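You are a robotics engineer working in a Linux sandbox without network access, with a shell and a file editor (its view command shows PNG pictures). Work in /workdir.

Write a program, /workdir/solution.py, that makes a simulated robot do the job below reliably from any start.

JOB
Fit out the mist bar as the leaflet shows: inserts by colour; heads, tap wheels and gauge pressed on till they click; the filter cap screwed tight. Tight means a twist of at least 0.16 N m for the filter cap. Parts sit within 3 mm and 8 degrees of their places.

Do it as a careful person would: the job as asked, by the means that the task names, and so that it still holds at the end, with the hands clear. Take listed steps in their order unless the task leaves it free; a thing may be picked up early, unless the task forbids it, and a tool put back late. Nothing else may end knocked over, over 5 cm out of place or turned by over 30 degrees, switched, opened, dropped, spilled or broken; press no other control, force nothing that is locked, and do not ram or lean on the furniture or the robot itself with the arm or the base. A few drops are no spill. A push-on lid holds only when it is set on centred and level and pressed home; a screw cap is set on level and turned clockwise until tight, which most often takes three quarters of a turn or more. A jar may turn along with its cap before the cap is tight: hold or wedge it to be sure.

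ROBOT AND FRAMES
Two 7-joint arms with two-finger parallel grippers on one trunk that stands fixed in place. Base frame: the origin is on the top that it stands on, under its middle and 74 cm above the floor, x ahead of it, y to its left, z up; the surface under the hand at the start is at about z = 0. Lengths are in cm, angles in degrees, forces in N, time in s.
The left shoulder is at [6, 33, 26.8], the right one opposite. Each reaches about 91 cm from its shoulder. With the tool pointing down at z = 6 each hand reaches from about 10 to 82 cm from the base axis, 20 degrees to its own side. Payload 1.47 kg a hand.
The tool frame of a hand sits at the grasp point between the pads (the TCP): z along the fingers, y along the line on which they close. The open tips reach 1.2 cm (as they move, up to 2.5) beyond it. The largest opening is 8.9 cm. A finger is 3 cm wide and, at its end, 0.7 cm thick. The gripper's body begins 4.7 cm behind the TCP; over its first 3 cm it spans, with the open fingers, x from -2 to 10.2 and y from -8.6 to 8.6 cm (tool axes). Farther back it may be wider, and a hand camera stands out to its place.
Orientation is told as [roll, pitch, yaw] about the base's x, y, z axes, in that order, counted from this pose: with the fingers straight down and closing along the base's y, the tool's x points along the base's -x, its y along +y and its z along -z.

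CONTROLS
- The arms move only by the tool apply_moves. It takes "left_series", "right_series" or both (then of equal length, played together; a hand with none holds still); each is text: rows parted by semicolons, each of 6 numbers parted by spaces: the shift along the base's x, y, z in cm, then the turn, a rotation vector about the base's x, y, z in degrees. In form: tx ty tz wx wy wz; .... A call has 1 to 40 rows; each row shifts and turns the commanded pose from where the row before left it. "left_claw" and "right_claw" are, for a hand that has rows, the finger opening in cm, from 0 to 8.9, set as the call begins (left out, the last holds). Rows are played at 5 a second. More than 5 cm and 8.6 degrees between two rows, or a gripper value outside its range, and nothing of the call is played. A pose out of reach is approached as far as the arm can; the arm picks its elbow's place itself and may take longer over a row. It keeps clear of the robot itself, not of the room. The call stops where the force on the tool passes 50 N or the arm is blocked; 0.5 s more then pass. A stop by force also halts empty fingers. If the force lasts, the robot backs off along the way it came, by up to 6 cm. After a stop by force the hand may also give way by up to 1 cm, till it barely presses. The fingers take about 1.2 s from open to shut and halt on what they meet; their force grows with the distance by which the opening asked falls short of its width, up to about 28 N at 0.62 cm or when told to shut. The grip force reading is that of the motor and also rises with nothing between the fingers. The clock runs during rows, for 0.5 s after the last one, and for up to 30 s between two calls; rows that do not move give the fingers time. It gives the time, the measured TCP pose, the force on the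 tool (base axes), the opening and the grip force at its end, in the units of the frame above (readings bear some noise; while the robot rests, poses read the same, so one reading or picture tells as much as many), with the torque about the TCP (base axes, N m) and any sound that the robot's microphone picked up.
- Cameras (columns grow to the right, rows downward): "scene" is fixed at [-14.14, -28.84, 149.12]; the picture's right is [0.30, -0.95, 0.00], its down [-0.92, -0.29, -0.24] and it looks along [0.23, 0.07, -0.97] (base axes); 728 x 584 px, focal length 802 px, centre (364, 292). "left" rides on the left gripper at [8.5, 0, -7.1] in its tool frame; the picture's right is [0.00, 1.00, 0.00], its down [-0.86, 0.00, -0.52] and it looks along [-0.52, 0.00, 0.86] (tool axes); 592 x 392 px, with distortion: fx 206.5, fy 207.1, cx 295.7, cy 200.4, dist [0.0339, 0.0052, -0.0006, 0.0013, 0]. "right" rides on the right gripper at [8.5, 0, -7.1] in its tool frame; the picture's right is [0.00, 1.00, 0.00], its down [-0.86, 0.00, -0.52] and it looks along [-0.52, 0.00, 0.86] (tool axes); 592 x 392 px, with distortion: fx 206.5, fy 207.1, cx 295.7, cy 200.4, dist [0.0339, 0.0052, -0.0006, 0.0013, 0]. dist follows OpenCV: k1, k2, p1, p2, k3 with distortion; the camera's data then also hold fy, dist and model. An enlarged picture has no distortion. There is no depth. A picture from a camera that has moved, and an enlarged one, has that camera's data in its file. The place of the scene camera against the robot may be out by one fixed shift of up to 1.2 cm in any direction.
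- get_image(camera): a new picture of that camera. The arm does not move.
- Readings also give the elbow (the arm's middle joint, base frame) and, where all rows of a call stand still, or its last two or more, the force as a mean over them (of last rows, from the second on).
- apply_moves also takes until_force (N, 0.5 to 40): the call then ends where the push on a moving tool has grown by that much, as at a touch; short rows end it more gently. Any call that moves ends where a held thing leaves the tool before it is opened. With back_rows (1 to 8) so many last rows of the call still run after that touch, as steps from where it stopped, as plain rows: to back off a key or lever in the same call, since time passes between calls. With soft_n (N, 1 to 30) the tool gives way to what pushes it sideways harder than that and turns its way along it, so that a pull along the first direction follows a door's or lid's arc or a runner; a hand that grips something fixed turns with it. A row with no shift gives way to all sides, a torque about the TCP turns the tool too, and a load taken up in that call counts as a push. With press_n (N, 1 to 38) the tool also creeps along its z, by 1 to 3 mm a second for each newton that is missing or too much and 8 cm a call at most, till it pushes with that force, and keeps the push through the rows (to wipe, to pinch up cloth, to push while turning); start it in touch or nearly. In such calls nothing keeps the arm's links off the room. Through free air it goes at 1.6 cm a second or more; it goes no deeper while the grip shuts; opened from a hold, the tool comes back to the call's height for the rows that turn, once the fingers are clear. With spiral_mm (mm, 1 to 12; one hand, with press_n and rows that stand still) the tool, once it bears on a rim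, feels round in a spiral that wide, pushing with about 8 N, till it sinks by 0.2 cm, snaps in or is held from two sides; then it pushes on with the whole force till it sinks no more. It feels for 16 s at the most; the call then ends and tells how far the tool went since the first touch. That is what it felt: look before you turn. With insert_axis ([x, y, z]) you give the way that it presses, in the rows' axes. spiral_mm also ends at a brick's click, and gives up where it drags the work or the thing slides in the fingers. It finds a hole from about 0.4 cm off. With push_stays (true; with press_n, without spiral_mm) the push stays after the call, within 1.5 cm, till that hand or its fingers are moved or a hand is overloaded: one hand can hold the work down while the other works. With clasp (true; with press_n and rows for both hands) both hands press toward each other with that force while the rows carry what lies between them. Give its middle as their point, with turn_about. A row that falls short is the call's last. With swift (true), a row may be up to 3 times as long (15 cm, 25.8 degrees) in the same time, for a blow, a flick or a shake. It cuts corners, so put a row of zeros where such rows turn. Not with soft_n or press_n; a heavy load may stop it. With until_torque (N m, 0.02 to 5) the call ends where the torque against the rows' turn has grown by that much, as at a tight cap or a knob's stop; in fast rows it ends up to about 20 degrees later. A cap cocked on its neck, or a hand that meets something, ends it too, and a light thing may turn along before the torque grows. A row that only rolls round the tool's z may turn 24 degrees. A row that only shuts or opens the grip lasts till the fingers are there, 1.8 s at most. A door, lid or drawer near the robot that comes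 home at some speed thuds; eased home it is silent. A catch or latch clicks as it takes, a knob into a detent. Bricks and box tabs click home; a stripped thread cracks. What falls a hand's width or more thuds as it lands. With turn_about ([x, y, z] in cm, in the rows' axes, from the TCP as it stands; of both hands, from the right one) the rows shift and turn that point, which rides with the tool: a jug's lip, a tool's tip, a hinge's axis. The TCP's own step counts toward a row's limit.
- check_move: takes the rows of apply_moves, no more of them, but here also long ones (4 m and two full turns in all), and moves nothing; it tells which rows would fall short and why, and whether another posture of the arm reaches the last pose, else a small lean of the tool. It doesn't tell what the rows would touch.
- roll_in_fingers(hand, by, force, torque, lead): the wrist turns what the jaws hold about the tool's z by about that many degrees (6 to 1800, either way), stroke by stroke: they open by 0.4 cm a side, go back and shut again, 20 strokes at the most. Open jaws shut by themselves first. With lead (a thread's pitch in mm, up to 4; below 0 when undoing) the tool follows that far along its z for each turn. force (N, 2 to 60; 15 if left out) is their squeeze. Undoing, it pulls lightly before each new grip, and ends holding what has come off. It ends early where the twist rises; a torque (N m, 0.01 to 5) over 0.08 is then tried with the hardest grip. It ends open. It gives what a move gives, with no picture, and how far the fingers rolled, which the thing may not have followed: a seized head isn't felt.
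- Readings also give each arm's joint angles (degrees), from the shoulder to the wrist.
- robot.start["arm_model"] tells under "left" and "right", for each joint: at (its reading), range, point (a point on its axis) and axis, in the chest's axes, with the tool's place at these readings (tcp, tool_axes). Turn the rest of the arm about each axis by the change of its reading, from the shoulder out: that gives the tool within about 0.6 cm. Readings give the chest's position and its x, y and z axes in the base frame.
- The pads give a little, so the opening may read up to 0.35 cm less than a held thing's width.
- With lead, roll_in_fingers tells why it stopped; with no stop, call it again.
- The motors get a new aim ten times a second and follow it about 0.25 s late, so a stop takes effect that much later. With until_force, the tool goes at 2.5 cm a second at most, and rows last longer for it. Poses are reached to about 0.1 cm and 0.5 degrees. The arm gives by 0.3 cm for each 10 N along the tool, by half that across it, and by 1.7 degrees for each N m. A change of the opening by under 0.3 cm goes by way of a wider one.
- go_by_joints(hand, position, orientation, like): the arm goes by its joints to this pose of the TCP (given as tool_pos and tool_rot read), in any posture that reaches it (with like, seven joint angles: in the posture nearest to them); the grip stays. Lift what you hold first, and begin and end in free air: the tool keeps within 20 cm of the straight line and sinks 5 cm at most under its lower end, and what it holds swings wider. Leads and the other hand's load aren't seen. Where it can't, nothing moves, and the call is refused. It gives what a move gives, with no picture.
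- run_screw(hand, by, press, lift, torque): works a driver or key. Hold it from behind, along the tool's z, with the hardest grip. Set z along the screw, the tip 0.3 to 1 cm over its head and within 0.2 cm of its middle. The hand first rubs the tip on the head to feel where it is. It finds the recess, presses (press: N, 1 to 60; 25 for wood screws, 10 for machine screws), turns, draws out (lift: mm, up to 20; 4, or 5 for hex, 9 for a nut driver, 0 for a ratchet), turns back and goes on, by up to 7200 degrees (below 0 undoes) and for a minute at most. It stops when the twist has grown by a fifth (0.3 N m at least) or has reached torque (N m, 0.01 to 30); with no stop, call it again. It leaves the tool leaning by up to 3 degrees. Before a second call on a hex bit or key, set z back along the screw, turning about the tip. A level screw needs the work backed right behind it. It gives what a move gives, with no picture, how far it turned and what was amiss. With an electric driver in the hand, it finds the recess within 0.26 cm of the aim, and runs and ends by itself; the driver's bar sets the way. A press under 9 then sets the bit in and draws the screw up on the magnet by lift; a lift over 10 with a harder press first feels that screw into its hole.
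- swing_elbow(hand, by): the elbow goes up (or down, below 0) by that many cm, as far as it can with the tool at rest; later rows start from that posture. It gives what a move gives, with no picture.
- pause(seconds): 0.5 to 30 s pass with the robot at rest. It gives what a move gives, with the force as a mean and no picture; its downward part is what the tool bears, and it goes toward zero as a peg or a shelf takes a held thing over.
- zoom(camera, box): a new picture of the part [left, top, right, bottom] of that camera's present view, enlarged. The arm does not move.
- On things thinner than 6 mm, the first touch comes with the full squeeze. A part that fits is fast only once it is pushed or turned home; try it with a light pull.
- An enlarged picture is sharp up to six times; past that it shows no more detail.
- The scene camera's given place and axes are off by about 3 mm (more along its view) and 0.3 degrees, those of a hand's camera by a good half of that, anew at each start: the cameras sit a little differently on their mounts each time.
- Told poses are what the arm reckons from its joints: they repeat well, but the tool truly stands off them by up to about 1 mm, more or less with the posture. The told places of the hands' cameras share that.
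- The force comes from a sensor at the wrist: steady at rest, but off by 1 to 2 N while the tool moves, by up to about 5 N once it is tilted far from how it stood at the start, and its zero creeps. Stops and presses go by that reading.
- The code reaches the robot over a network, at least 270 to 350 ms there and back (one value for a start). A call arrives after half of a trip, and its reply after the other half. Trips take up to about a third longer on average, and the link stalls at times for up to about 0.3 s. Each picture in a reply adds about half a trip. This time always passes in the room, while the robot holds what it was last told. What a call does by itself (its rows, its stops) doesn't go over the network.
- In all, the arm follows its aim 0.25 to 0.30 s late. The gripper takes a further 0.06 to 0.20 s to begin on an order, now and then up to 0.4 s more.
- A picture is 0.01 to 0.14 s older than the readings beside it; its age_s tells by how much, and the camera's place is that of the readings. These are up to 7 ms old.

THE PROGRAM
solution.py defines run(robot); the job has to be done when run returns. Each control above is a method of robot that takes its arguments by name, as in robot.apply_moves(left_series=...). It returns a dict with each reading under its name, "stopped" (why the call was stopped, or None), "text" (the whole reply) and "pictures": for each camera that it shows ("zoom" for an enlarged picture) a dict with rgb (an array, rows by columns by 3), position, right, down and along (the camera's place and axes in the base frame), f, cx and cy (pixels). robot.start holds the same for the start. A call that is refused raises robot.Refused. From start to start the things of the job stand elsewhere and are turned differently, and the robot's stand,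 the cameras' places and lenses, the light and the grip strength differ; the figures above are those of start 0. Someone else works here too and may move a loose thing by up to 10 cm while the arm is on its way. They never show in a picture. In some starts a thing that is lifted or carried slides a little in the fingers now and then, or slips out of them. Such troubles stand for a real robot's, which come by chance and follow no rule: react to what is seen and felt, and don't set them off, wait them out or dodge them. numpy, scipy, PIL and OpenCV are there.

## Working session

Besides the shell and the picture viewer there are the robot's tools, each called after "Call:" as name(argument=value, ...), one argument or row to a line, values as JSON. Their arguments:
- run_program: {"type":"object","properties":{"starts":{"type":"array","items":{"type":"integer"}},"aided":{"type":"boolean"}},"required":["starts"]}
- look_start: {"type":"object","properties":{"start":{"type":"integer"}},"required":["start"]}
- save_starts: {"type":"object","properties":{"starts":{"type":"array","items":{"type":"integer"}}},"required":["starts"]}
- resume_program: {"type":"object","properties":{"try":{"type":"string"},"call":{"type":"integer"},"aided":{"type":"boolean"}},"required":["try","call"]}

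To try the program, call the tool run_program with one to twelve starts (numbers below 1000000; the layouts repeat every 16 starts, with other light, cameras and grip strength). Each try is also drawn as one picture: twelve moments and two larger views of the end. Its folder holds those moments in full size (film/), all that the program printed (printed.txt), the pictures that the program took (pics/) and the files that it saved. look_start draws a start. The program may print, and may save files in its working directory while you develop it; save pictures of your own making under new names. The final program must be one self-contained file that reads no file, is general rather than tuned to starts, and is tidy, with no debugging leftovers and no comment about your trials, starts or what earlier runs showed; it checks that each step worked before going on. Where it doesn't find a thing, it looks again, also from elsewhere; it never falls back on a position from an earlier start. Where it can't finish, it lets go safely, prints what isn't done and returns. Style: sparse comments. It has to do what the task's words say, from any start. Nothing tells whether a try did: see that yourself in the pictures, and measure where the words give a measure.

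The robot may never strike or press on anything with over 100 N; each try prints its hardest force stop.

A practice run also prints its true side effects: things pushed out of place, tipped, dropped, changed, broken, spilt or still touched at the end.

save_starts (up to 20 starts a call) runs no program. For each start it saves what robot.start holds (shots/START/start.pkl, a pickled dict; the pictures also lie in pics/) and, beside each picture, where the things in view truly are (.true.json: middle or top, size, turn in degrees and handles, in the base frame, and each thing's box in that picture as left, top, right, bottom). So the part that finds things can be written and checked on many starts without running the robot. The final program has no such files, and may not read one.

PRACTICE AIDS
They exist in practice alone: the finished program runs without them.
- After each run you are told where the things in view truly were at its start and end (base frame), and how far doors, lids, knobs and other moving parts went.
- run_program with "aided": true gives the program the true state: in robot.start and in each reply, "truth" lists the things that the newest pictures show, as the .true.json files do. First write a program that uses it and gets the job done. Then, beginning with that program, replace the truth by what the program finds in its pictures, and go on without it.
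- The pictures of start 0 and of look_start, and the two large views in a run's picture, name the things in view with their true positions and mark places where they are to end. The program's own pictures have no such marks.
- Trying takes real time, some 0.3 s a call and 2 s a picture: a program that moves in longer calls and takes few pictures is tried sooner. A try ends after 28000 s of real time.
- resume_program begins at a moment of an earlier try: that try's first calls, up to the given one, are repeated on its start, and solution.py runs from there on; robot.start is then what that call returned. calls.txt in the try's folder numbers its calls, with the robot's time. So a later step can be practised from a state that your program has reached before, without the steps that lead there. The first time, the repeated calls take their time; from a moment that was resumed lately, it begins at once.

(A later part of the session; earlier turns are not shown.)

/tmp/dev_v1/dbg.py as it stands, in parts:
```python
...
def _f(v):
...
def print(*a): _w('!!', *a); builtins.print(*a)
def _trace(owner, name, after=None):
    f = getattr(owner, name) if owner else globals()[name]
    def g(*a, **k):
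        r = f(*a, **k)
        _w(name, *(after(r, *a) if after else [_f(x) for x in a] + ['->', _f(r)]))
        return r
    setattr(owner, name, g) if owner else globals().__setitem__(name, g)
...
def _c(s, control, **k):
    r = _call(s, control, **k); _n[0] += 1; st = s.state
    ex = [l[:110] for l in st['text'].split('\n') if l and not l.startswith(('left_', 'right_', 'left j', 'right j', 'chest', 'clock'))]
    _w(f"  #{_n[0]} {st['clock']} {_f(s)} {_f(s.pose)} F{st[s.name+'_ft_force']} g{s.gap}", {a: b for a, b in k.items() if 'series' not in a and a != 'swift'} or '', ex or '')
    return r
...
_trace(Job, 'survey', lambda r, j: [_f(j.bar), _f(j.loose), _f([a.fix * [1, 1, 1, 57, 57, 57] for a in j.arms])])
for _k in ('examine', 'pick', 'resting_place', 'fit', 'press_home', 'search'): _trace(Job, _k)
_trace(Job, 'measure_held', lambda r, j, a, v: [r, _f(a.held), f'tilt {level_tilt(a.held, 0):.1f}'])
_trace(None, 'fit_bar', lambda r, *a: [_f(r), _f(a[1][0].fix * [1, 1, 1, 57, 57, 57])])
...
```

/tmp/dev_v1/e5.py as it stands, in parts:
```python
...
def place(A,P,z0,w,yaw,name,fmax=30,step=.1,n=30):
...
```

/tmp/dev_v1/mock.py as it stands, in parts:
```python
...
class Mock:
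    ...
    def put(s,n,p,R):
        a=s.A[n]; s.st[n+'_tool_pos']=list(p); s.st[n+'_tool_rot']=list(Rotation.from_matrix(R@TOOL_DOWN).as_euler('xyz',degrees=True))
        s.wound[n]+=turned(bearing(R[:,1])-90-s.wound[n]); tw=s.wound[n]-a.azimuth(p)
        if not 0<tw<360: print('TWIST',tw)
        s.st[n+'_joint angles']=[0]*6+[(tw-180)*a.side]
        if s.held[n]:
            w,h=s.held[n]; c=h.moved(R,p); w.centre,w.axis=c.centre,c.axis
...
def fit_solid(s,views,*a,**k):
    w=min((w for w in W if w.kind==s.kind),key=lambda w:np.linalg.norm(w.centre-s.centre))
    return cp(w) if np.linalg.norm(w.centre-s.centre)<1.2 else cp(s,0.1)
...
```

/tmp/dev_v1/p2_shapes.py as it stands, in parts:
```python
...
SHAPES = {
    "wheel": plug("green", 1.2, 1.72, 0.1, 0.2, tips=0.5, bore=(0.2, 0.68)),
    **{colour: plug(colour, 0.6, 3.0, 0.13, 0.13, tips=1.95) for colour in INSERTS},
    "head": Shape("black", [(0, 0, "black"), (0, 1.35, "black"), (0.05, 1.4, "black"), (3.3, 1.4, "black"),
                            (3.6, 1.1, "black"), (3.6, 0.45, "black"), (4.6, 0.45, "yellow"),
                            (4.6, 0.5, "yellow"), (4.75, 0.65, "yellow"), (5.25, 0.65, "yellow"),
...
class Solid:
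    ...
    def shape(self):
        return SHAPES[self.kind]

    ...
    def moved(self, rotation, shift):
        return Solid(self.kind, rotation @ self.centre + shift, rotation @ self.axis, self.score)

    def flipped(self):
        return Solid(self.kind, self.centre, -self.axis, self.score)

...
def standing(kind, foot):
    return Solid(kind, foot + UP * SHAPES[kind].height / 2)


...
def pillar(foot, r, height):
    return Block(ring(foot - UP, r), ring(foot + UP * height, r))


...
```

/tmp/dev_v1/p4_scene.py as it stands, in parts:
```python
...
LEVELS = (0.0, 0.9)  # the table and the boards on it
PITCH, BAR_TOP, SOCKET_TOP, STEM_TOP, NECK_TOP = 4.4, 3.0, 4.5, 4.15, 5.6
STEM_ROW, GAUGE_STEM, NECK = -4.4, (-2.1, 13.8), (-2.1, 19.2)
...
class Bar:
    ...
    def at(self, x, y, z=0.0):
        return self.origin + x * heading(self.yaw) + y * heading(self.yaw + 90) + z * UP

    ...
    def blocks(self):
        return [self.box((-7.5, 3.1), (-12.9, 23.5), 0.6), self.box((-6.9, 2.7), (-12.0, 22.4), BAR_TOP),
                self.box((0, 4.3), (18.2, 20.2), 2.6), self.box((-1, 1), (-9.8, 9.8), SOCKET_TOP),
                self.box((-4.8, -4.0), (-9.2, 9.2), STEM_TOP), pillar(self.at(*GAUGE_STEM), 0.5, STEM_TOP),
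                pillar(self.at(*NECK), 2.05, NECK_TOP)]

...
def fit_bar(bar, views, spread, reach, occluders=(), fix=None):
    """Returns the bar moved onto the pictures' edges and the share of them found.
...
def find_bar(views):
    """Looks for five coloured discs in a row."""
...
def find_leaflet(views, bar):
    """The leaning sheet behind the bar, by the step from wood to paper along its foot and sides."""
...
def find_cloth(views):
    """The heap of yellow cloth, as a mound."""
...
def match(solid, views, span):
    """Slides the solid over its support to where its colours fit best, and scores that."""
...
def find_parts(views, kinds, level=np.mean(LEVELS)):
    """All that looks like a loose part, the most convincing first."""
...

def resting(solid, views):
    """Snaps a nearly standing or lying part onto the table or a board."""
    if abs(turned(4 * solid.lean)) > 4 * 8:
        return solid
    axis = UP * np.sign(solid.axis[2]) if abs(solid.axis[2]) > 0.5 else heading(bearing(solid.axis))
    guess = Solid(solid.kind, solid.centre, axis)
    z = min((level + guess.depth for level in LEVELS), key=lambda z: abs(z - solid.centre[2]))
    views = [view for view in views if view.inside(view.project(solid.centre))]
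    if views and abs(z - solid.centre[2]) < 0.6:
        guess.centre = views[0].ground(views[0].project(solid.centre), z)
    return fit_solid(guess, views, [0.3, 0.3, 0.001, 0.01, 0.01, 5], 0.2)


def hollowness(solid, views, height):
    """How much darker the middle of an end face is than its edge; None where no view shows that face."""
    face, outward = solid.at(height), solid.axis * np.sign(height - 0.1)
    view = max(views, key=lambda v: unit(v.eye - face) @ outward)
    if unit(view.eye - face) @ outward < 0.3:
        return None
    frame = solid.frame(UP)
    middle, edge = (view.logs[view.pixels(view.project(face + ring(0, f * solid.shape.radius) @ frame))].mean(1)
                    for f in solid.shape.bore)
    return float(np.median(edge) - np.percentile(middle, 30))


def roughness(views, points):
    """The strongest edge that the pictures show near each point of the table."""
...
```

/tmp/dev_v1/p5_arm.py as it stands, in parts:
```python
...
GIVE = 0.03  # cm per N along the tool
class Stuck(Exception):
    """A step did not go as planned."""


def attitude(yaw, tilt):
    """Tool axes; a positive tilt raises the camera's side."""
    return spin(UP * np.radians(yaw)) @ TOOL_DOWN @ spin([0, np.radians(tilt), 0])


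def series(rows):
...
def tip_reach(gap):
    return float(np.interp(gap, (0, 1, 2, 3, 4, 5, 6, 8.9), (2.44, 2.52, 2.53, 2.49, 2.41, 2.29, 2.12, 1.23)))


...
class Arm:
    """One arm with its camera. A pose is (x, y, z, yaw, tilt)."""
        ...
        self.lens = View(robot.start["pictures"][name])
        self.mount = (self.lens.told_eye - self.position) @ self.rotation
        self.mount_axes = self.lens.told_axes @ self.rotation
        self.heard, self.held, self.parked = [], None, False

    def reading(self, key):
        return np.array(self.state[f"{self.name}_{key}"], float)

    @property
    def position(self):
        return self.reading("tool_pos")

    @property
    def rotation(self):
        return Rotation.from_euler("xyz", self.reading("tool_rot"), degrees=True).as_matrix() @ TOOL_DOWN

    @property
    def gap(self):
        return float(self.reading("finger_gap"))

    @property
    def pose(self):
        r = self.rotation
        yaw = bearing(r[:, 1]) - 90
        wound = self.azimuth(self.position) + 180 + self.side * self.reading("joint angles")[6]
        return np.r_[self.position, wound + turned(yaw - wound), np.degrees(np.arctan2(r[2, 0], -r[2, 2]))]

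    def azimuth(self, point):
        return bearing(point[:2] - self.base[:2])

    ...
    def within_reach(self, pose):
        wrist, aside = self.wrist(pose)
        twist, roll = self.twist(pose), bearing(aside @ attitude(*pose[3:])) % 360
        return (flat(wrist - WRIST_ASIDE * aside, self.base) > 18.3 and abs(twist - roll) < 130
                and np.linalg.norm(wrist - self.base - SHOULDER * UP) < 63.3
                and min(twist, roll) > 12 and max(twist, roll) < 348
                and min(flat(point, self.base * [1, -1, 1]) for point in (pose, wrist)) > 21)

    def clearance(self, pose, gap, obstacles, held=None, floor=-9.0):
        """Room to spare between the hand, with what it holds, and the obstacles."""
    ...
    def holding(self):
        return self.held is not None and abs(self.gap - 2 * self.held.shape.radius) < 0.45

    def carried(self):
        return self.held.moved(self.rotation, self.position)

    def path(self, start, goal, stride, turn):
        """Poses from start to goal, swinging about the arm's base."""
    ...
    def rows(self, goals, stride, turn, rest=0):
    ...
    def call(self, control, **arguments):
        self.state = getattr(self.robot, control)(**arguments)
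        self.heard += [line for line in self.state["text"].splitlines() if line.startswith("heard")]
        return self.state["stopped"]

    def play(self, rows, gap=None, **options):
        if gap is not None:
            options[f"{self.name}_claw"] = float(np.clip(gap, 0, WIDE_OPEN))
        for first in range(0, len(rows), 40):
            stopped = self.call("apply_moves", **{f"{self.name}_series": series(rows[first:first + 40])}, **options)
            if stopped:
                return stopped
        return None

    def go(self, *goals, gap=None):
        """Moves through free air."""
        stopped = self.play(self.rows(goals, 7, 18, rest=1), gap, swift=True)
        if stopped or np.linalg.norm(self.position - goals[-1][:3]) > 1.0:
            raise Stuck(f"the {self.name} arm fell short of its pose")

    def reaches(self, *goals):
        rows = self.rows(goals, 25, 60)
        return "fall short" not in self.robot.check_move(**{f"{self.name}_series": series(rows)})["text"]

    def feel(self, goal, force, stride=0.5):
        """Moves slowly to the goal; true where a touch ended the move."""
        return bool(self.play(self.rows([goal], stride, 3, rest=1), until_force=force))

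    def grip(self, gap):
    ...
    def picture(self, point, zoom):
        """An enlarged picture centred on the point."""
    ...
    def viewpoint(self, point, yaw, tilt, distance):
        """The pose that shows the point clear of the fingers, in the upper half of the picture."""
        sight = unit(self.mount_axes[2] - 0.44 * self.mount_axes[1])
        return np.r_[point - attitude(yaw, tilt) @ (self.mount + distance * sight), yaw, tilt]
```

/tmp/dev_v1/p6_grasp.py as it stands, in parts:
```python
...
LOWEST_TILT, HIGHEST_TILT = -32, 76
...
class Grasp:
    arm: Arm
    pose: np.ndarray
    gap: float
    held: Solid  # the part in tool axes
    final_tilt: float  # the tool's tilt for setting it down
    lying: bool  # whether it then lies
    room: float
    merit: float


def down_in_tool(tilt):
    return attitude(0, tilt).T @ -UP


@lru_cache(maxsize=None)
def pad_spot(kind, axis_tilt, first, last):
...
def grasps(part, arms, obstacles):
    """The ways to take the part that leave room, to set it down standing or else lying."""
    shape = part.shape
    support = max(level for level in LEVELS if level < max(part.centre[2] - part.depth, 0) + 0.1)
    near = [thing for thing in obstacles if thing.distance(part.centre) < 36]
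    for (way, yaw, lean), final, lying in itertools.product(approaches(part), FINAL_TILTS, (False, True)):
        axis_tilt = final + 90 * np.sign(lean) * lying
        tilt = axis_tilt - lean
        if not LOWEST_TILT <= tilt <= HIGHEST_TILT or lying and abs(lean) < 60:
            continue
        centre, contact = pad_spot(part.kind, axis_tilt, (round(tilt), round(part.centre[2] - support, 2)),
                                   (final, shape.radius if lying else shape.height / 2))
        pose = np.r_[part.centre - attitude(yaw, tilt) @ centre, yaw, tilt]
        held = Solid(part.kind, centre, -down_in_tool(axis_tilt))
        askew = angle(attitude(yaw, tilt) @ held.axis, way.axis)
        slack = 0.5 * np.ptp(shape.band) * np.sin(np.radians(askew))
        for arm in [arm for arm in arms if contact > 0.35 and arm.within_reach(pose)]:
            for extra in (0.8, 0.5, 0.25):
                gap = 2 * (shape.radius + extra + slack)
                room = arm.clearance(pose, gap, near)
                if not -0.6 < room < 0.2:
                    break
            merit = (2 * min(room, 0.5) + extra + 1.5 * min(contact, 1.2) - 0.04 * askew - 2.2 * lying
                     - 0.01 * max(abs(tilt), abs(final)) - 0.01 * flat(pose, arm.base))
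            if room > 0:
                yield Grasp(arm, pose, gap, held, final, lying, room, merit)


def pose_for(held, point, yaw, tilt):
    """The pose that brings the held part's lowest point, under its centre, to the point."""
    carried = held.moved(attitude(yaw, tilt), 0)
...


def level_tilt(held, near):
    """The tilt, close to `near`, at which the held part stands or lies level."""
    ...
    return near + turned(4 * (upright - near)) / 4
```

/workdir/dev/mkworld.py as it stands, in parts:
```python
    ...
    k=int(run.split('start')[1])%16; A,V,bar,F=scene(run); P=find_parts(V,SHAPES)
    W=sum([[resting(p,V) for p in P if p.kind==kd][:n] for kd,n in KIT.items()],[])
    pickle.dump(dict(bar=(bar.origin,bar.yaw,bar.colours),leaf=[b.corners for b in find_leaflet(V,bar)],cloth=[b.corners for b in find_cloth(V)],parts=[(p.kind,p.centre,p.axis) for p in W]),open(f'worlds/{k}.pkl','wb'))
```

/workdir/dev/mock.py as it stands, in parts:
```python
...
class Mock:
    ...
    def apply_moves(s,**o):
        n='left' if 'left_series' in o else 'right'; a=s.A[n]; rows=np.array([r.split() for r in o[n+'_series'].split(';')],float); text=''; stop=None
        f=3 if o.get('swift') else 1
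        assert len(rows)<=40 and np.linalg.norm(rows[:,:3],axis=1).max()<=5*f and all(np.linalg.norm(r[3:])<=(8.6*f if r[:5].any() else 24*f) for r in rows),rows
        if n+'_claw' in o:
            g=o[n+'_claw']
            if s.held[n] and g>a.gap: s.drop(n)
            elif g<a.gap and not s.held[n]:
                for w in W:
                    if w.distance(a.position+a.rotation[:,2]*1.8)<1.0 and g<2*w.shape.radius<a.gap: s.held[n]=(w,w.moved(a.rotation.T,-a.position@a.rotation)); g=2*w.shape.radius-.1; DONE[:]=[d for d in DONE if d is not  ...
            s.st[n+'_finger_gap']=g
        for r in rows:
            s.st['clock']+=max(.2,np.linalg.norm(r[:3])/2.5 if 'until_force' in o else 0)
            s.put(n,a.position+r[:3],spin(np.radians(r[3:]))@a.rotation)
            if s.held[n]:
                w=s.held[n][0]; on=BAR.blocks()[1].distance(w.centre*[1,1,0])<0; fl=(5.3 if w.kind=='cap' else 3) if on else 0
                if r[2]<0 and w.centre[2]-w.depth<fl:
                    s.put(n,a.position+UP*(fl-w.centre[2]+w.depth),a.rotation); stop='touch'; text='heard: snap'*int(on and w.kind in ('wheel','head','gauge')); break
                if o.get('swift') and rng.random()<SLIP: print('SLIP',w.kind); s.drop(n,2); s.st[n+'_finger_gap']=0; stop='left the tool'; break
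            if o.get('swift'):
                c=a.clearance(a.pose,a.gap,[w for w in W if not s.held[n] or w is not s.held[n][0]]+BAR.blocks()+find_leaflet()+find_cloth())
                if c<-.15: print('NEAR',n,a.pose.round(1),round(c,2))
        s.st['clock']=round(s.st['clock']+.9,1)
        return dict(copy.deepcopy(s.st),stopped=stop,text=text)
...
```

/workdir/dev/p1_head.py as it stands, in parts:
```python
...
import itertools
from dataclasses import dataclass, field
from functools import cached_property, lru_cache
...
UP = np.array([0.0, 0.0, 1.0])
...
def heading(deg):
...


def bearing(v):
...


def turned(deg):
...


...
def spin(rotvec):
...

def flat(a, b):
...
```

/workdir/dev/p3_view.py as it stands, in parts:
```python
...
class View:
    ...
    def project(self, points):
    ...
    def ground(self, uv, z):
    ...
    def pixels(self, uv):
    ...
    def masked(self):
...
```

```bash
cd /workdir/dev; python3 - <<'E'
s=open('p4_scene.py').read()
a=s.index('def resting'); b=s.index('def hollowness')
s=s[:a]+'''def placed(solid, view, level):
    """The solid moved along the line of sight until it rests on that level."""
    return Solid(solid.kind, view.ground(view.project(solid.centre), level + solid.depth), solid.axis)


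def locate(guess, views):
    """The pose that fits close-up pictures best, wherever the part rests and whichever end is which."""
    starts = [guess] + [placed(guess, views[0], level) for level in LEVELS]
    if guess.lean > 60 and guess.kind in ("head", "gauge"):
        starts += [start.flipped() for start in starts]
    best = max((fit_solid(start, views, [0.4, 0.4, 0.4, 15, 15, 15], 0.4) for start in starts), key=lambda s: s.score)
    return fit_solid(best, views, [0.4, 0.4, 0.4, 15, 15, 15], 0.25)


def resting(solid, view):
    """Snaps a nearly standing or lying part onto the table or a board."""
    if abs(turned(4 * solid.lean)) > 4 * 8:
        return fit_solid(solid, [view], [0.2, 0.2, 0.01, 0.1, 0.1, 0.1], 0.2)
    axis = UP * np.sign(solid.axis[2]) if abs(solid.axis[2]) > 0.5 else heading(bearing(solid.axis))
    guess = Solid(solid.kind, solid.centre, axis)
    level = min(LEVELS, key=lambda level: abs(level + guess.depth - solid.centre[2]))
    if solid.centre[2] < level + guess.depth + 0.8:
        guess = placed(guess, view, level)
    return fit_solid(guess, [view], [0.3, 0.3, 0.001, 0.01, 0.01, 2], 0.25)


def in_fingers(expected, view, axes):
    """Where a held part is: as gripped, unless the picture shows that it has slid or turned."""
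    best = fit_solid(expected, [view], [0.1, 0.2, 0.1, 0.1, 0.1, 0.1], 0.3, axes)
    strayed = np.hypot(*((best.centre - expected.centre) @ axes)[::2]) > 0.25
    if best.score > 0.72 and not strayed:
        return best
    ranked = [(0.3, expected), (best.score - 0.1 * strayed, best)]
    for slide in (0.4, 0.9, 1.4, -0.4, -0.9):
        guess = Solid(expected.kind, expected.centre - slide * UP, expected.axis)
        solid = fit_solid(guess, [view], [0.1, 0.2, 0.4, 0.1, 0.1, 0.1], 0.3, axes)
        ranked.append((solid.score - 0.05, solid))
    for turn in (7, -7, 16, -16, 28, -28):
        guess = Solid(expected.kind, expected.centre, spin(axes[:, 1] * np.radians(turn)) @ expected.axis)
        solid = fit_solid(guess, [view], [0.3, 0.2, 0.3, 0.1, 5, 0.1], 0.4, axes)
        ranked.append((solid.score - 0.15, solid))
    return max(ranked, key=lambda entry: entry[0])[1]


'''+s[b:]
open('p4_scene.py','w').write(s)

s=open('p5_arm.py').read()
s=s.replace("""        self.state = getattr(self.robot, control)(**arguments)
""","""        try:
            self.state = getattr(self.robot, control)(**arguments)
        except self.robot.Refused as refusal:
            raise Stuck(str(refusal)) from refusal
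""")
s=s.replace("""    def reaches(self""","""    @property
    def tangled(self):
        return abs(self.reading("joint angles")[2]) > 50

    def untangle(self):
        \"\"\"Brings the elbow back over the arm, with the tool kept in its place.\"\"\"
        like = [-self.side * self.azimuth(self.position), -15, 0, 105, 0, 75, self.side * (self.twist(self.pose) - 180)]
        self.call("go_by_joints", hand=self.name, position=self.position.tolist(),
                  orientation=self.reading("tool_rot").tolist(), like=[float(joint) for joint in like])

    def reaches(self""")
s=s.replace("""    def feel(self, goal, force, stride=0.5):
        \"\"\"Moves slowly to the goal; true where a touch ended the move.\"\"\"
        return bool(self.play(self.rows([goal], stride, 3, rest=1), until_force=force))
""","""    def feel(self, *goals, force, stride=0.5):
        \"\"\"Moves slowly; true where a touch ended the move.\"\"\"
        return bool(self.play(self.rows(goals, stride, 3, rest=1), until_force=force))
""")
open('p5_arm.py','w').write(s)

s=open('p6_grasp.py').read()
s=s.replace("support = max(level for level in LEVELS if level","support = max(level for level in (*LEVELS, BAR_TOP) if level")
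s=s.replace("""    merit: float

""","""    merit: float

    def unlike(self, other):
        \"\"\"By how many degrees two grasps of a part differ.\"\"\"
        return (abs(turned(self.pose[3] - other.pose[3])) + abs(self.pose[4] - other.pose[4])
                + abs(self.final_tilt - other.final_tilt) + 90 * (self.arm is not other.arm))

""")
open('p6_grasp.py','w').write(s)
E
cat > p7_job.py <<'E'


# ---------------------------------------------------------------- the job

TRAVEL_FLOOR = 6.5  # above any loose part
CAP_TWIST, CAP_PITCH_MM, CAP_SEAT = 0.24, 2, 4.6


@dataclass(eq=False)
class Slot:
    kind: str
    x: float
    y: float
    mouth: float  # height at which the part begins to go on
    seat: float = BAR_TOP

    @property
    def clicks(self):
        return self.kind in ("wheel", "head", "gauge")


def slots(bar):
    """The places in the leaflet's order."""
    row = [(k - 2) * PITCH for k in range(5)]
    return ([Slot("wheel", STEM_ROW, y, STEM_TOP) for y in row]
            + [Slot(colour, 0, y, SOCKET_TOP) for colour, y in zip(bar.colours, row)]
            + [Slot("head", 0, y, SOCKET_TOP) for y in row]
            + [Slot("gauge", *GAUGE_STEM, STEM_TOP), Slot("screen", *NECK, NECK_TOP),
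               Slot("cap", *NECK, NECK_TOP, CAP_SEAT)])


class Bench:
    """What stands on the table, and how the arms move and look among it."""

    def __init__(self, robot):
        self.arms = [Arm(robot, name) for name in ("left", "right")]
        self.stands = [pillar(arm.base, r, height) for arm in self.arms for r, height in ((6.5, 1), (5, 24))]
        self.stands.append(pillar(np.array([-2.0, 0, 0]), 5, 40))
        self.bar, self.furniture, self.loose, self.filled, self.overview = None, [], [], [], []

    @property
    def fitted(self):
        return [standing(slot.kind, self.bar.at(slot.x, slot.y, slot.seat)) for slot in self.filled]

    @property
    def fixtures(self):
        return self.stands + self.furniture + self.fitted + (self.bar.blocks() if self.bar else [])

    def obstacles(self, *without):
        return self.fixtures + [part for part in self.loose if part not in without]

    def nearest_arm(self, point):
        return min(self.arms, key=lambda arm: flat(point, arm.base))

    def route(self, arm, start, goal, gap, held):
        """Waypoints over everything on the way, as low as that allows; None where there is no way."""
        obstacles = self.obstacles()
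        for height, radius in itertools.product((11, 13.5, 16, 20, 26, 34), (0, 40, 27)):
            ends = [np.r_[p[:2], max(p[2], height), p[3:]] for p in (start, goal)]
            turns = [np.r_[(arm.base + radius * heading(arm.azimuth(p)))[:2], p[2:4], 0] for p in ends if radius]
            stops = ends[:1] + turns + ends[1:]
            steps = [ends[0]]
            for stop in stops[1:]:
                steps += arm.path(steps[-1], stop, 3, 12)
            if (all(arm.clearance(p, gap, [], held, TRAVEL_FLOOR) > 0.8 for p in ends)
                    and all(map(arm.within_reach, steps[4:-1]))
                    and all(arm.clearance(p, gap, obstacles, held, TRAVEL_FLOOR) > 0.8 for p in steps[2:-1])):
                stops = [start] + stops + [goal]
                return [b for a, b in zip(stops, stops[1:]) if np.abs(a - b).max() > 0.01] or [goal]
        return None

    def move(self, arm, goal, gap=None):
        stops = self.route(arm, arm.pose, goal, max(arm.gap, gap or 0), arm.held)
        if stops is None:
            raise Stuck(f"the {arm.name} arm has no clear way")
        arm.go(*stops, gap=gap)

    def park(self, arm):
        if not arm.parked:
            self.move(arm, np.r_[arm.base + [24, 21 * arm.side, 32], 135 * arm.side, 0])
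            arm.parked = True
            if arm.tangled:
                arm.untangle()

    def travel(self, arm, goal, gap=None):
        """Moves one arm, with the other out of its way."""
        for other in self.arms:
            if other is not arm:
                self.park(other)
        arm.parked = False
        self.move(arm, goal, gap)

    def look(self, arm, point, yaw, tilt=0, distance=22, zoom=2.2):
        """A picture of the point from the free viewpoint that is nearest to the one asked for."""
        options = itertools.product(range(-180, 180, 15), {tilt, 0, 20, -15, -25}, (0, 5, 12))
        obstacles = self.obstacles()
        for turn, lean, farther in sorted(options, key=lambda o: abs(o[0]) + 2 * abs(o[1] - tilt) + 6 * o[2]):
            pose = arm.viewpoint(point, yaw + turn, lean, distance + farther)
            if (arm.within_reach(pose) and arm.clearance(pose, arm.gap, obstacles, floor=TRAVEL_FLOOR) > 1.2
                    and self.route(arm, arm.pose, pose, arm.gap, None)):
                self.travel(arm, pose)
                view = arm.picture(point, zoom)
                view.fixtures = self.fixtures
                return view
        raise Stuck("there is no free viewpoint")

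    def survey(self):
        """Finds everything on the table, and calibrates both hand cameras on the bar."""
        for arm in self.arms:
            arm.play(arm.rows([np.r_[arm.position[:2], 36, arm.pose[3:]]], 4, 8))
        for x in (35, 46, 26):
            views = {arm: [self.look(arm, np.array([x, arm.side * y, 0]), 90 * arm.side, 7, 46, 1.8)
                           for y in (59, 42, 25, 8)] for arm in self.arms}
            self.overview = sum(views.values(), [])
            self.bar = find_bar(self.overview)
            if self.bar:
                break
        else:
            raise Stuck("the bar was not found")
        self.furniture = find_leaflet(self.overview, self.bar) + find_cloth(self.overview)
        for arm in reversed(self.arms):
            views[arm] += [self.look(arm, self.bar.at(-1, 0, BAR_TOP), self.bar.yaw + arm.side * yaw, tilt, distance, 1.8)
                           for yaw, tilt, distance in ((90, -25, 17), (180, 0, 24), (270, -25, 17))]
            for view in views[arm]:
                view.fix = arm.fix
            self.bar, _ = fit_bar(self.bar, views[arm], 1.0, 0.6, fix=arm.fix)
        for view in self.overview:
            view.fixtures = self.fixtures
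        self.loose = find_parts(self.overview, SHAPES)

    def update(self, view):
        """Brings the list of loose parts in line with a new picture; returns the parts that it shows."""
        found = find_parts([view], SHAPES)
        self.loose = [part for part in self.loose
                      if view.masked[view.pixels(view.project(part.centre))] or not -1 < match(part, [view], 0.45).score < 0.1]
        for part in found:
            if part.score > 0.45 and not any(flat(part.centre, known.centre) < 1.5 for known in self.loose):
                self.loose.append(part)
        return found

    def search(self, kind, last):
        """Looks over the table, from where the part was last, until one more of its kind shows."""
        known = [part for part in self.loose if part.kind == kind]
        grid = [np.array([x, y, 0.0]) for x in (14, 34, 54) for y in self.bar.origin[1] + np.arange(-54, 60, 16)]
        for point in [last * [1, 1, 0]] + sorted(grid, key=lambda point: flat(point, last)):
            arm = self.nearest_arm(point)
            with suppress(Stuck):
                self.update(self.look(arm, point, 90 * arm.side, 7, 32, 1.8))
            if any(part.kind == kind and part not in known for part in self.loose):
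                return

    def examine(self, arm, part, yaw, thorough):
        """Measures a loose part from close by, and from two sides unless it plainly stands."""
        views = [self.look(arm, part.centre, yaw)]
        found = [p for p in self.update(views[0]) if p.kind == part.kind and flat(p.centre, part.centre) < 1.5]
        self.loose = [p for p in self.loose if p is not part and p not in found]
        if not found:
            raise Lost(part.kind, part.centre)
        solid = locate(found[0], views)
        self.loose.append(solid)
        if thorough or solid.lean > 8 or solid.score < 0.6:
            views += [self.look(arm, solid.centre, bearing(solid.axis) + side, -30, 24, 3) for side in (0, 180)]
            solid = locate(solid, views)
        if solid.shape.bore:
            low, high = (hollowness(solid, views, height) for height in (0, solid.shape.height))
            if (0.2 if high is None else high) > (0.2 if low is None else low):
                solid = fit_solid(solid.flipped(), views, [0.2, 0.2, 0.2, 5, 5, 5], 0.2)
        self.loose[-1] = resting(solid, views[0])
        return self.loose[-1], views


class Job(Bench):
    def __init__(self, robot):
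        super().__init__(robot)
        self.failed = []

    def fitting_yaw(self, arm):
        return self.bar.yaw + 90 * arm.side

    def serves(self, arm, slot):
        return arm.within_reach(np.r_[self.bar.at(slot.x, slot.y, 13), self.fitting_yaw(arm), 0])

    def direct(self, grasp, slot):
        return grasp.final_tilt == 0 and not grasp.lying and self.serves(grasp.arm, slot)

    def ranked_grasps(self, part, slot):
        def merit(grasp):
            arm = grasp.arm
            fitting = np.r_[self.bar.at(slot.x, slot.y), self.fitting_yaw(arm), 0]
            tried = sum(flat(grasp.pose, other.pose) < 3 and grasp.unlike(other) < 25 for other in self.failed)
            return (grasp.merit + 1.5 * self.direct(grasp, slot) - 1.5 * tried
                    - 0.002 * abs(arm.twist(grasp.pose) - arm.twist(fitting)))

        return sorted(grasps(part, self.arms, self.obstacles(part)), key=merit, reverse=True)

    def choose_grasp(self, part, slot):
        for grasp in self.ranked_grasps(part, slot)[:12]:
            arm = grasp.arm
            stops = self.route(arm, arm.pose, grasp.pose, grasp.gap, None)
            routine = grasp.pose[4] == 0 and 21 < flat(grasp.pose, arm.base) < 66
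            if stops and (routine or arm.reaches(*stops)):
                return grasp
        raise Stuck(f"there is no way to grip the {part.kind} part")

    def handy(self, part, slot):
        """Whether a part that rests so is easy to take further."""
        return any(grasp.room > 0.6 and (self.direct(grasp, slot) if part.lean < 10 else not grasp.lying)
                   for grasp in grasps(part, self.arms, self.obstacles()))

    def resting_place(self, arm, tilt, slot):
        """The pose that sets the held part on a level, free spot from where it can go on to the slot."""
        start, held, obstacles = arm.pose, arm.held, self.obstacles()
        points = np.array([(x, y, 0.0) for x in np.arange(16, 50, 1.5) for y in np.arange(-56, 56, 1.5)])
        free = np.min([thing.distance(points + UP * 0.5) for thing in obstacles], axis=0) - held.shape.radius
        served = [np.abs(np.linalg.norm(points - a.base, axis=1) - 41) < 19 for a in self.arms if self.serves(a, slot)]
        keep = np.any(served, axis=0) & (free > 3)
        cost = (np.linalg.norm(points[keep, :2] - start[:2], axis=1) / 30 - np.minimum(free[keep], 6) / 3
                + 8 * np.maximum(roughness(self.overview, points[keep]), 0.2))
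        gap = 2 * held.shape.radius + 1.4
        for point in points[keep][np.argsort(cost)[:200]]:
            for twist in sorted(range(30, 360, 30), key=lambda twist: abs(twist - arm.twist(start))):
                pose = pose_for(held, point, arm.azimuth(point) + twist, tilt)
                if (arm.within_reach(pose) and arm.clearance(pose, gap, obstacles) > 1.0
                        and self.handy(held.moved(attitude(*pose[3:]), pose[:3]), slot)):
                    stops = self.route(arm, start, pose, gap, held)
                    if stops and (abs(tilt) < 10 or arm.reaches(*stops)):
                        return pose
        raise Stuck("there is no free spot to set a part down")

    def pick(self, part, slot, views):
        """Hovers over the part, checks its place once more, and grips it; returns the grasp."""
        grasp = self.choose_grasp(part, slot)
        arm, hover = grasp.arm, max(grasp.pose[2], part.centre[2] + part.depth + 4)
        self.failed.append(grasp)
        self.travel(arm, np.r_[grasp.pose[:2], hover, grasp.pose[3:]], grasp.gap)
        view = arm.picture(part.centre, 2.2)
        self.loose.remove(part)
        part = resting(locate(part, views + [view]), view)
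        if part.score < 0.3:
            raise Lost(part.kind, part.centre)
        self.loose.append(part)
        options = [g for g in grasps(part, [arm], self.obstacles(part)) if g.unlike(grasp) < 15]
        if not options:
            raise Stuck(f"the {part.kind} part does not rest as it seemed to")
        grasp = min(options, key=grasp.unlike)
        if abs(arm.gap - grasp.gap) > 0.3:
            arm.grip(grasp.gap)
        if arm.feel(np.r_[grasp.pose[:2], hover - 0.3, grasp.pose[3:]], grasp.pose, force=4):
            if arm.position[2] - grasp.pose[2] > 0.65:
                raise Stuck("the fingers met something on the way down")
            arm.play([np.r_[0, 0, 0.08, 0, 0, 0]])
        arm.grip(0)
        self.loose.remove(part)
        arm.held = Solid(part.kind, (part.centre - arm.position) @ arm.rotation * [1, 0, 1], grasp.held.axis)
        if not arm.holding():
            arm.held = None
            arm.grip(grasp.gap)
            raise Lost(part.kind, part.centre)
        self.failed.pop()
        return grasp

    def measure_held(self, arm, view):
        if not arm.holding():
            raise Stuck(f"the {arm.held.kind} part left the fingers")
        axes = arm.rotation
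        arm.held = in_fingers(arm.carried(), view, axes).moved(axes.T, -arm.position @ axes)

    def release(self, arm, extra):
        load = max(arm.reading("ft_force")[2], 0)
        arm.held = None
        arm.play([np.r_[0, 0, GIVE * load, 0, 0, 0]] + [np.zeros(6)] * 4, arm.gap + extra)

    def set_down(self, arm, tilt, slot):
        pose = self.resting_place(arm, tilt, slot)
        self.travel(arm, pose + [0, 0, LEVELS[1] + 1.2, 0, 0])
        point = arm.carried().centre * [1, 1, 0]
        self.measure_held(arm, arm.picture(arm.carried().centre, 2.5))
        tilt = float(np.clip(level_tilt(arm.held, pose[4]), LOWEST_TILT - 3, HIGHEST_TILT + 3))
        pose = pose_for(arm.held, point, pose[3], tilt)
        arm.feel(pose + [0, 0, LEVELS[1] + 0.7, 0, 0], pose - [0, 0, 0.4, 0, 0], force=2.5, stride=0.2)
        self.loose.append(arm.carried())
        self.loose[-1].score = 1.0
        self.release(arm, 1.4)

    def align(self, arm, slot, height):
        """Measures the held part and the bar in one picture; returns the pose with its foot on the slot at z = 0."""
        yaw = self.fitting_yaw(arm)
        self.travel(arm, pose_for(arm.held, self.bar.at(slot.x, slot.y, height), yaw, level_tilt(arm.held, 0)))
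        view = arm.picture(arm.carried().at(0), 1.9)
        bar, share = fit_bar(self.bar, [view], 1.0, 0.5, self.fitted + [arm.carried()], view.fix)
        if share < 0.4:
            bar, view.fix = self.bar, arm.fix
        self.measure_held(arm, view)
        tilt = level_tilt(arm.held, 0)
        if abs(tilt) > (3 if slot.kind == "cap" else 12):
            raise Stuck(f"the {slot.kind} part has turned in the fingers")
        return pose_for(arm.held, bar.at(slot.x, slot.y), yaw, tilt)

    def enter(self, arm, slot):
        """Brings the held part past the slot's mouth; returns the pose with its foot at z = 0."""
        top = max([slot.mouth] + [s.seat + SHAPES[s.kind].height for s in self.filled if (s.x, s.y) == (slot.x, slot.y)])
        depth = 0.15 if slot.kind == "cap" else 0.55
        for aside in (0, 0.15, -0.15, 0.3, -0.3):
            pose = self.align(arm, slot, top + 2)
            pose[:3] += aside * heading(pose[3])
            arm.play(arm.rows([pose + [0, 0, top + 0.6, 0, 0]], 1, 3, rest=1))
            arm.feel(pose + [0, 0, slot.mouth - depth - 0.3, 0, 0], force=7 if slot.clicks else 3.5, stride=0.3)
            if not arm.holding():
                raise Stuck(f"the {slot.kind} part left the fingers")
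            if arm.position[2] - pose[2] < slot.mouth - depth:
                return np.r_[arm.position[:2], pose[2:]]
        raise Stuck(f"the {slot.kind} part does not go on")

    def press(self, arm, slot, force):
        """Presses on the part's top with the closed fingertips; returns how far it stands above its seat."""
        pose = np.r_[arm.position[:2], slot.seat + SHAPES[slot.kind].height + tip_reach(0), arm.pose[3], 0]
        arm.go(pose + [0, 0, 2.2, 0, 0])
        arm.grip(0)
        arm.feel(pose - [0, 0, 0.9, 0, 0], force=force, stride=0.25)
        return arm.position[2] - pose[2]

    def screw(self, arm, slot):
        """Rolls the cap on until the twist is reached; true if it is then down on its seat."""
        grip = np.r_[arm.position[:2], CAP_SEAT + 1.2 + tip_reach(arm.gap), arm.pose[3], 0]
        arm.held = None
        for _ in range(4):
            arm.call("roll_in_fingers", hand=arm.name, by=1440, force=30, torque=CAP_TWIST, lead=CAP_PITCH_MM)
            if "torque asked" in arm.state["text"]:
                return abs(self.press(arm, slot, 4)) < 0.25
            arm.grip(7)
            arm.feel(np.r_[grip[:3], arm.pose[3], 0], force=5)
        return False

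    def fit(self, arm, slot):
        arm.heard.clear()
        pose = self.enter(arm, slot)
        if slot.kind == "cap":
            return self.screw(arm, slot)
        deeper, force = (0.75, 17) if slot.clicks else (0.3, 3.5)
        arm.feel(pose + [0, 0, slot.seat - deeper, 0, 0], force=force, stride=0.25)
        self.release(arm, 0.9)
        if slot.clicks and arm.heard_click():
            return True
        rise = self.press(arm, slot, 26 if slot.clicks else 3)
        if abs(rise) > 0.4:
            raise Lost(slot.kind, arm.position)
        return not slot.clicks or arm.heard_click() or rise < 0.1

    def attempt(self, slot):
        """Takes a part one step toward the slot; returns whether it is home, or None while it is still loose."""
        target = self.bar.at(slot.x, slot.y)
        parts = sorted((p for p in self.loose if p.kind == slot.kind),
                       key=lambda p: 0.02 * flat(p.centre, target) + 2 * (p.lean > 8) + 4 * (p.score < 0.45))
        if not parts:
            raise Lost(slot.kind, target)
        plans = ((part, self.ranked_grasps(part, slot)) for part in parts)
        part, options = next((plan for plan in plans if plan[1]), (parts[0], []))
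        arm = options[0].arm if options else self.nearest_arm(part.centre)
        thorough = any(flat(grasp.pose, part.centre) < 3 for grasp in self.failed)
        part, views = self.examine(arm, part, options[0].pose[3] if options else 90 * arm.side, thorough)
        grasp = self.pick(part, slot, views)
        if self.direct(grasp, slot):
            return self.fit(grasp.arm, slot)
        return self.set_down(grasp.arm, grasp.final_tilt, slot)

    def empty_hands(self, slot):
        for arm in self.arms:
            if arm.holding():
                self.set_down(arm, level_tilt(arm.held, arm.pose[4]), slot)
            elif arm.held:
                kind, arm.held = arm.held.kind, None
                raise Lost(kind, arm.position)
            if arm.tangled:
                self.park(arm)

    def fill(self, slot):
        for _ in range(12):
            try:
                self.empty_hands(slot)
                home = self.attempt(slot)
                if home is not None:
                    self.filled.append(slot)
                    return home
            except Lost as lost:
                print(lost)
                self.search(lost.kind, lost.place)
            except Stuck as trouble:
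                print(trouble)
        return False


def run(robot):
    job = Job(robot)
    job.survey()
    for slot in slots(job.bar):
        if not job.fill(slot):
            print(f"Not done: {slot}")
    for arm in job.arms:
        job.park(arm)
E
python3 - <<'E'
s=open('/workdir/dev/p5_arm.py').read()
s=s.replace('''    """A step did not go as planned."""
''','''    """A step did not go as planned."""


class Lost(Stuck):
    def __init__(self, kind, place):
        super().__init__(f"a {kind} part is not where it should be")
        self.kind, self.place = kind, place
''')
s=s.replace("""    def play(self""","""    def heard_click(self):
        return any("snap" in sound or "click" in sound for sound in self.heard)

    def play(self""")
open('/workdir/dev/p5_arm.py','w').write(s)
s=open('/workdir/dev/p1_head.py').read()
s=s.replace("from dataclasses","from contextlib import suppress\nfrom dataclasses")
open('/workdir/dev/p1_head.py','w').write(s)
s=open('/workdir/dev/dbg.py').read()
s=s.replace("g{s.gap}\"","g{s.gap:.2f} j{[round(j) for j in st[s.name+'_joint angles'][:5]]}\"")
s=s.replace("for _k in ('examine', 'pick', 'resting_place', 'fit', 'press_home', 'search'): _trace(Job, _k)","for _k in ('examine', 'pick', 'resting_place', 'fit', 'press', 'search'): _trace(Job, _k)\nfor _k in ('resting', 'in_fingers'): _trace(None, _k)")
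s=s.replace("lambda r, j, a, v: [r, _f(a.held)","lambda r, j, a, v: [_f(a.held)")
open('/workdir/dev/dbg.py','w').write(s)
s=open('/workdir/dev/mock.py').read()
s=s.replace("            if o.get('swift'):\n","""            elif 'until_force' in o and a.gap<.3 and r[2]<0:
                tops=[w.centre[2]+w.depth for w in DONE if flat(w.centre,a.position)<1]
                if tops and a.position[2]-2.44<max(tops): s.put(n,a.position+UP*(max(tops)+2.44-a.position[2]),a.rotation); stop='touch'; break
            if o.get('swift'):
""").replace("if r[2]<0 and w.centre","if r[2]<-.01 and w.centre")
open('/workdir/dev/mock.py','w').write(s)
E
sed -i 's/resting(p,V)/resting(p,next(v for v in V if v.inside(v.project(p.centre),20)))/' t_job.py mkworld.py t_plan.py
sh build.sh; sh mockall.sh
```

```text
layout 0: fitted 18 calls 349 pics 89 clock 630 cpu 51
layout 1: fitted 18 calls 329 pics 82 clock 588 cpu 64
layout 2: fitted 18 calls 325 pics 80 clock 584 cpu 57
layout 3: fitted 18 calls 361 pics 92 clock 648 cpu 66
layout 4: fitted 18 calls 334 pics 86 clock 623 cpu 39
layout 5: fitted 18 calls 303 pics 74 clock 566 cpu 49
layout 6: fitted 18 calls 320 pics 79 clock 580 cpu 63
layout 7: fitted 18 calls 329 pics 80 clock 584 cpu 68
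```

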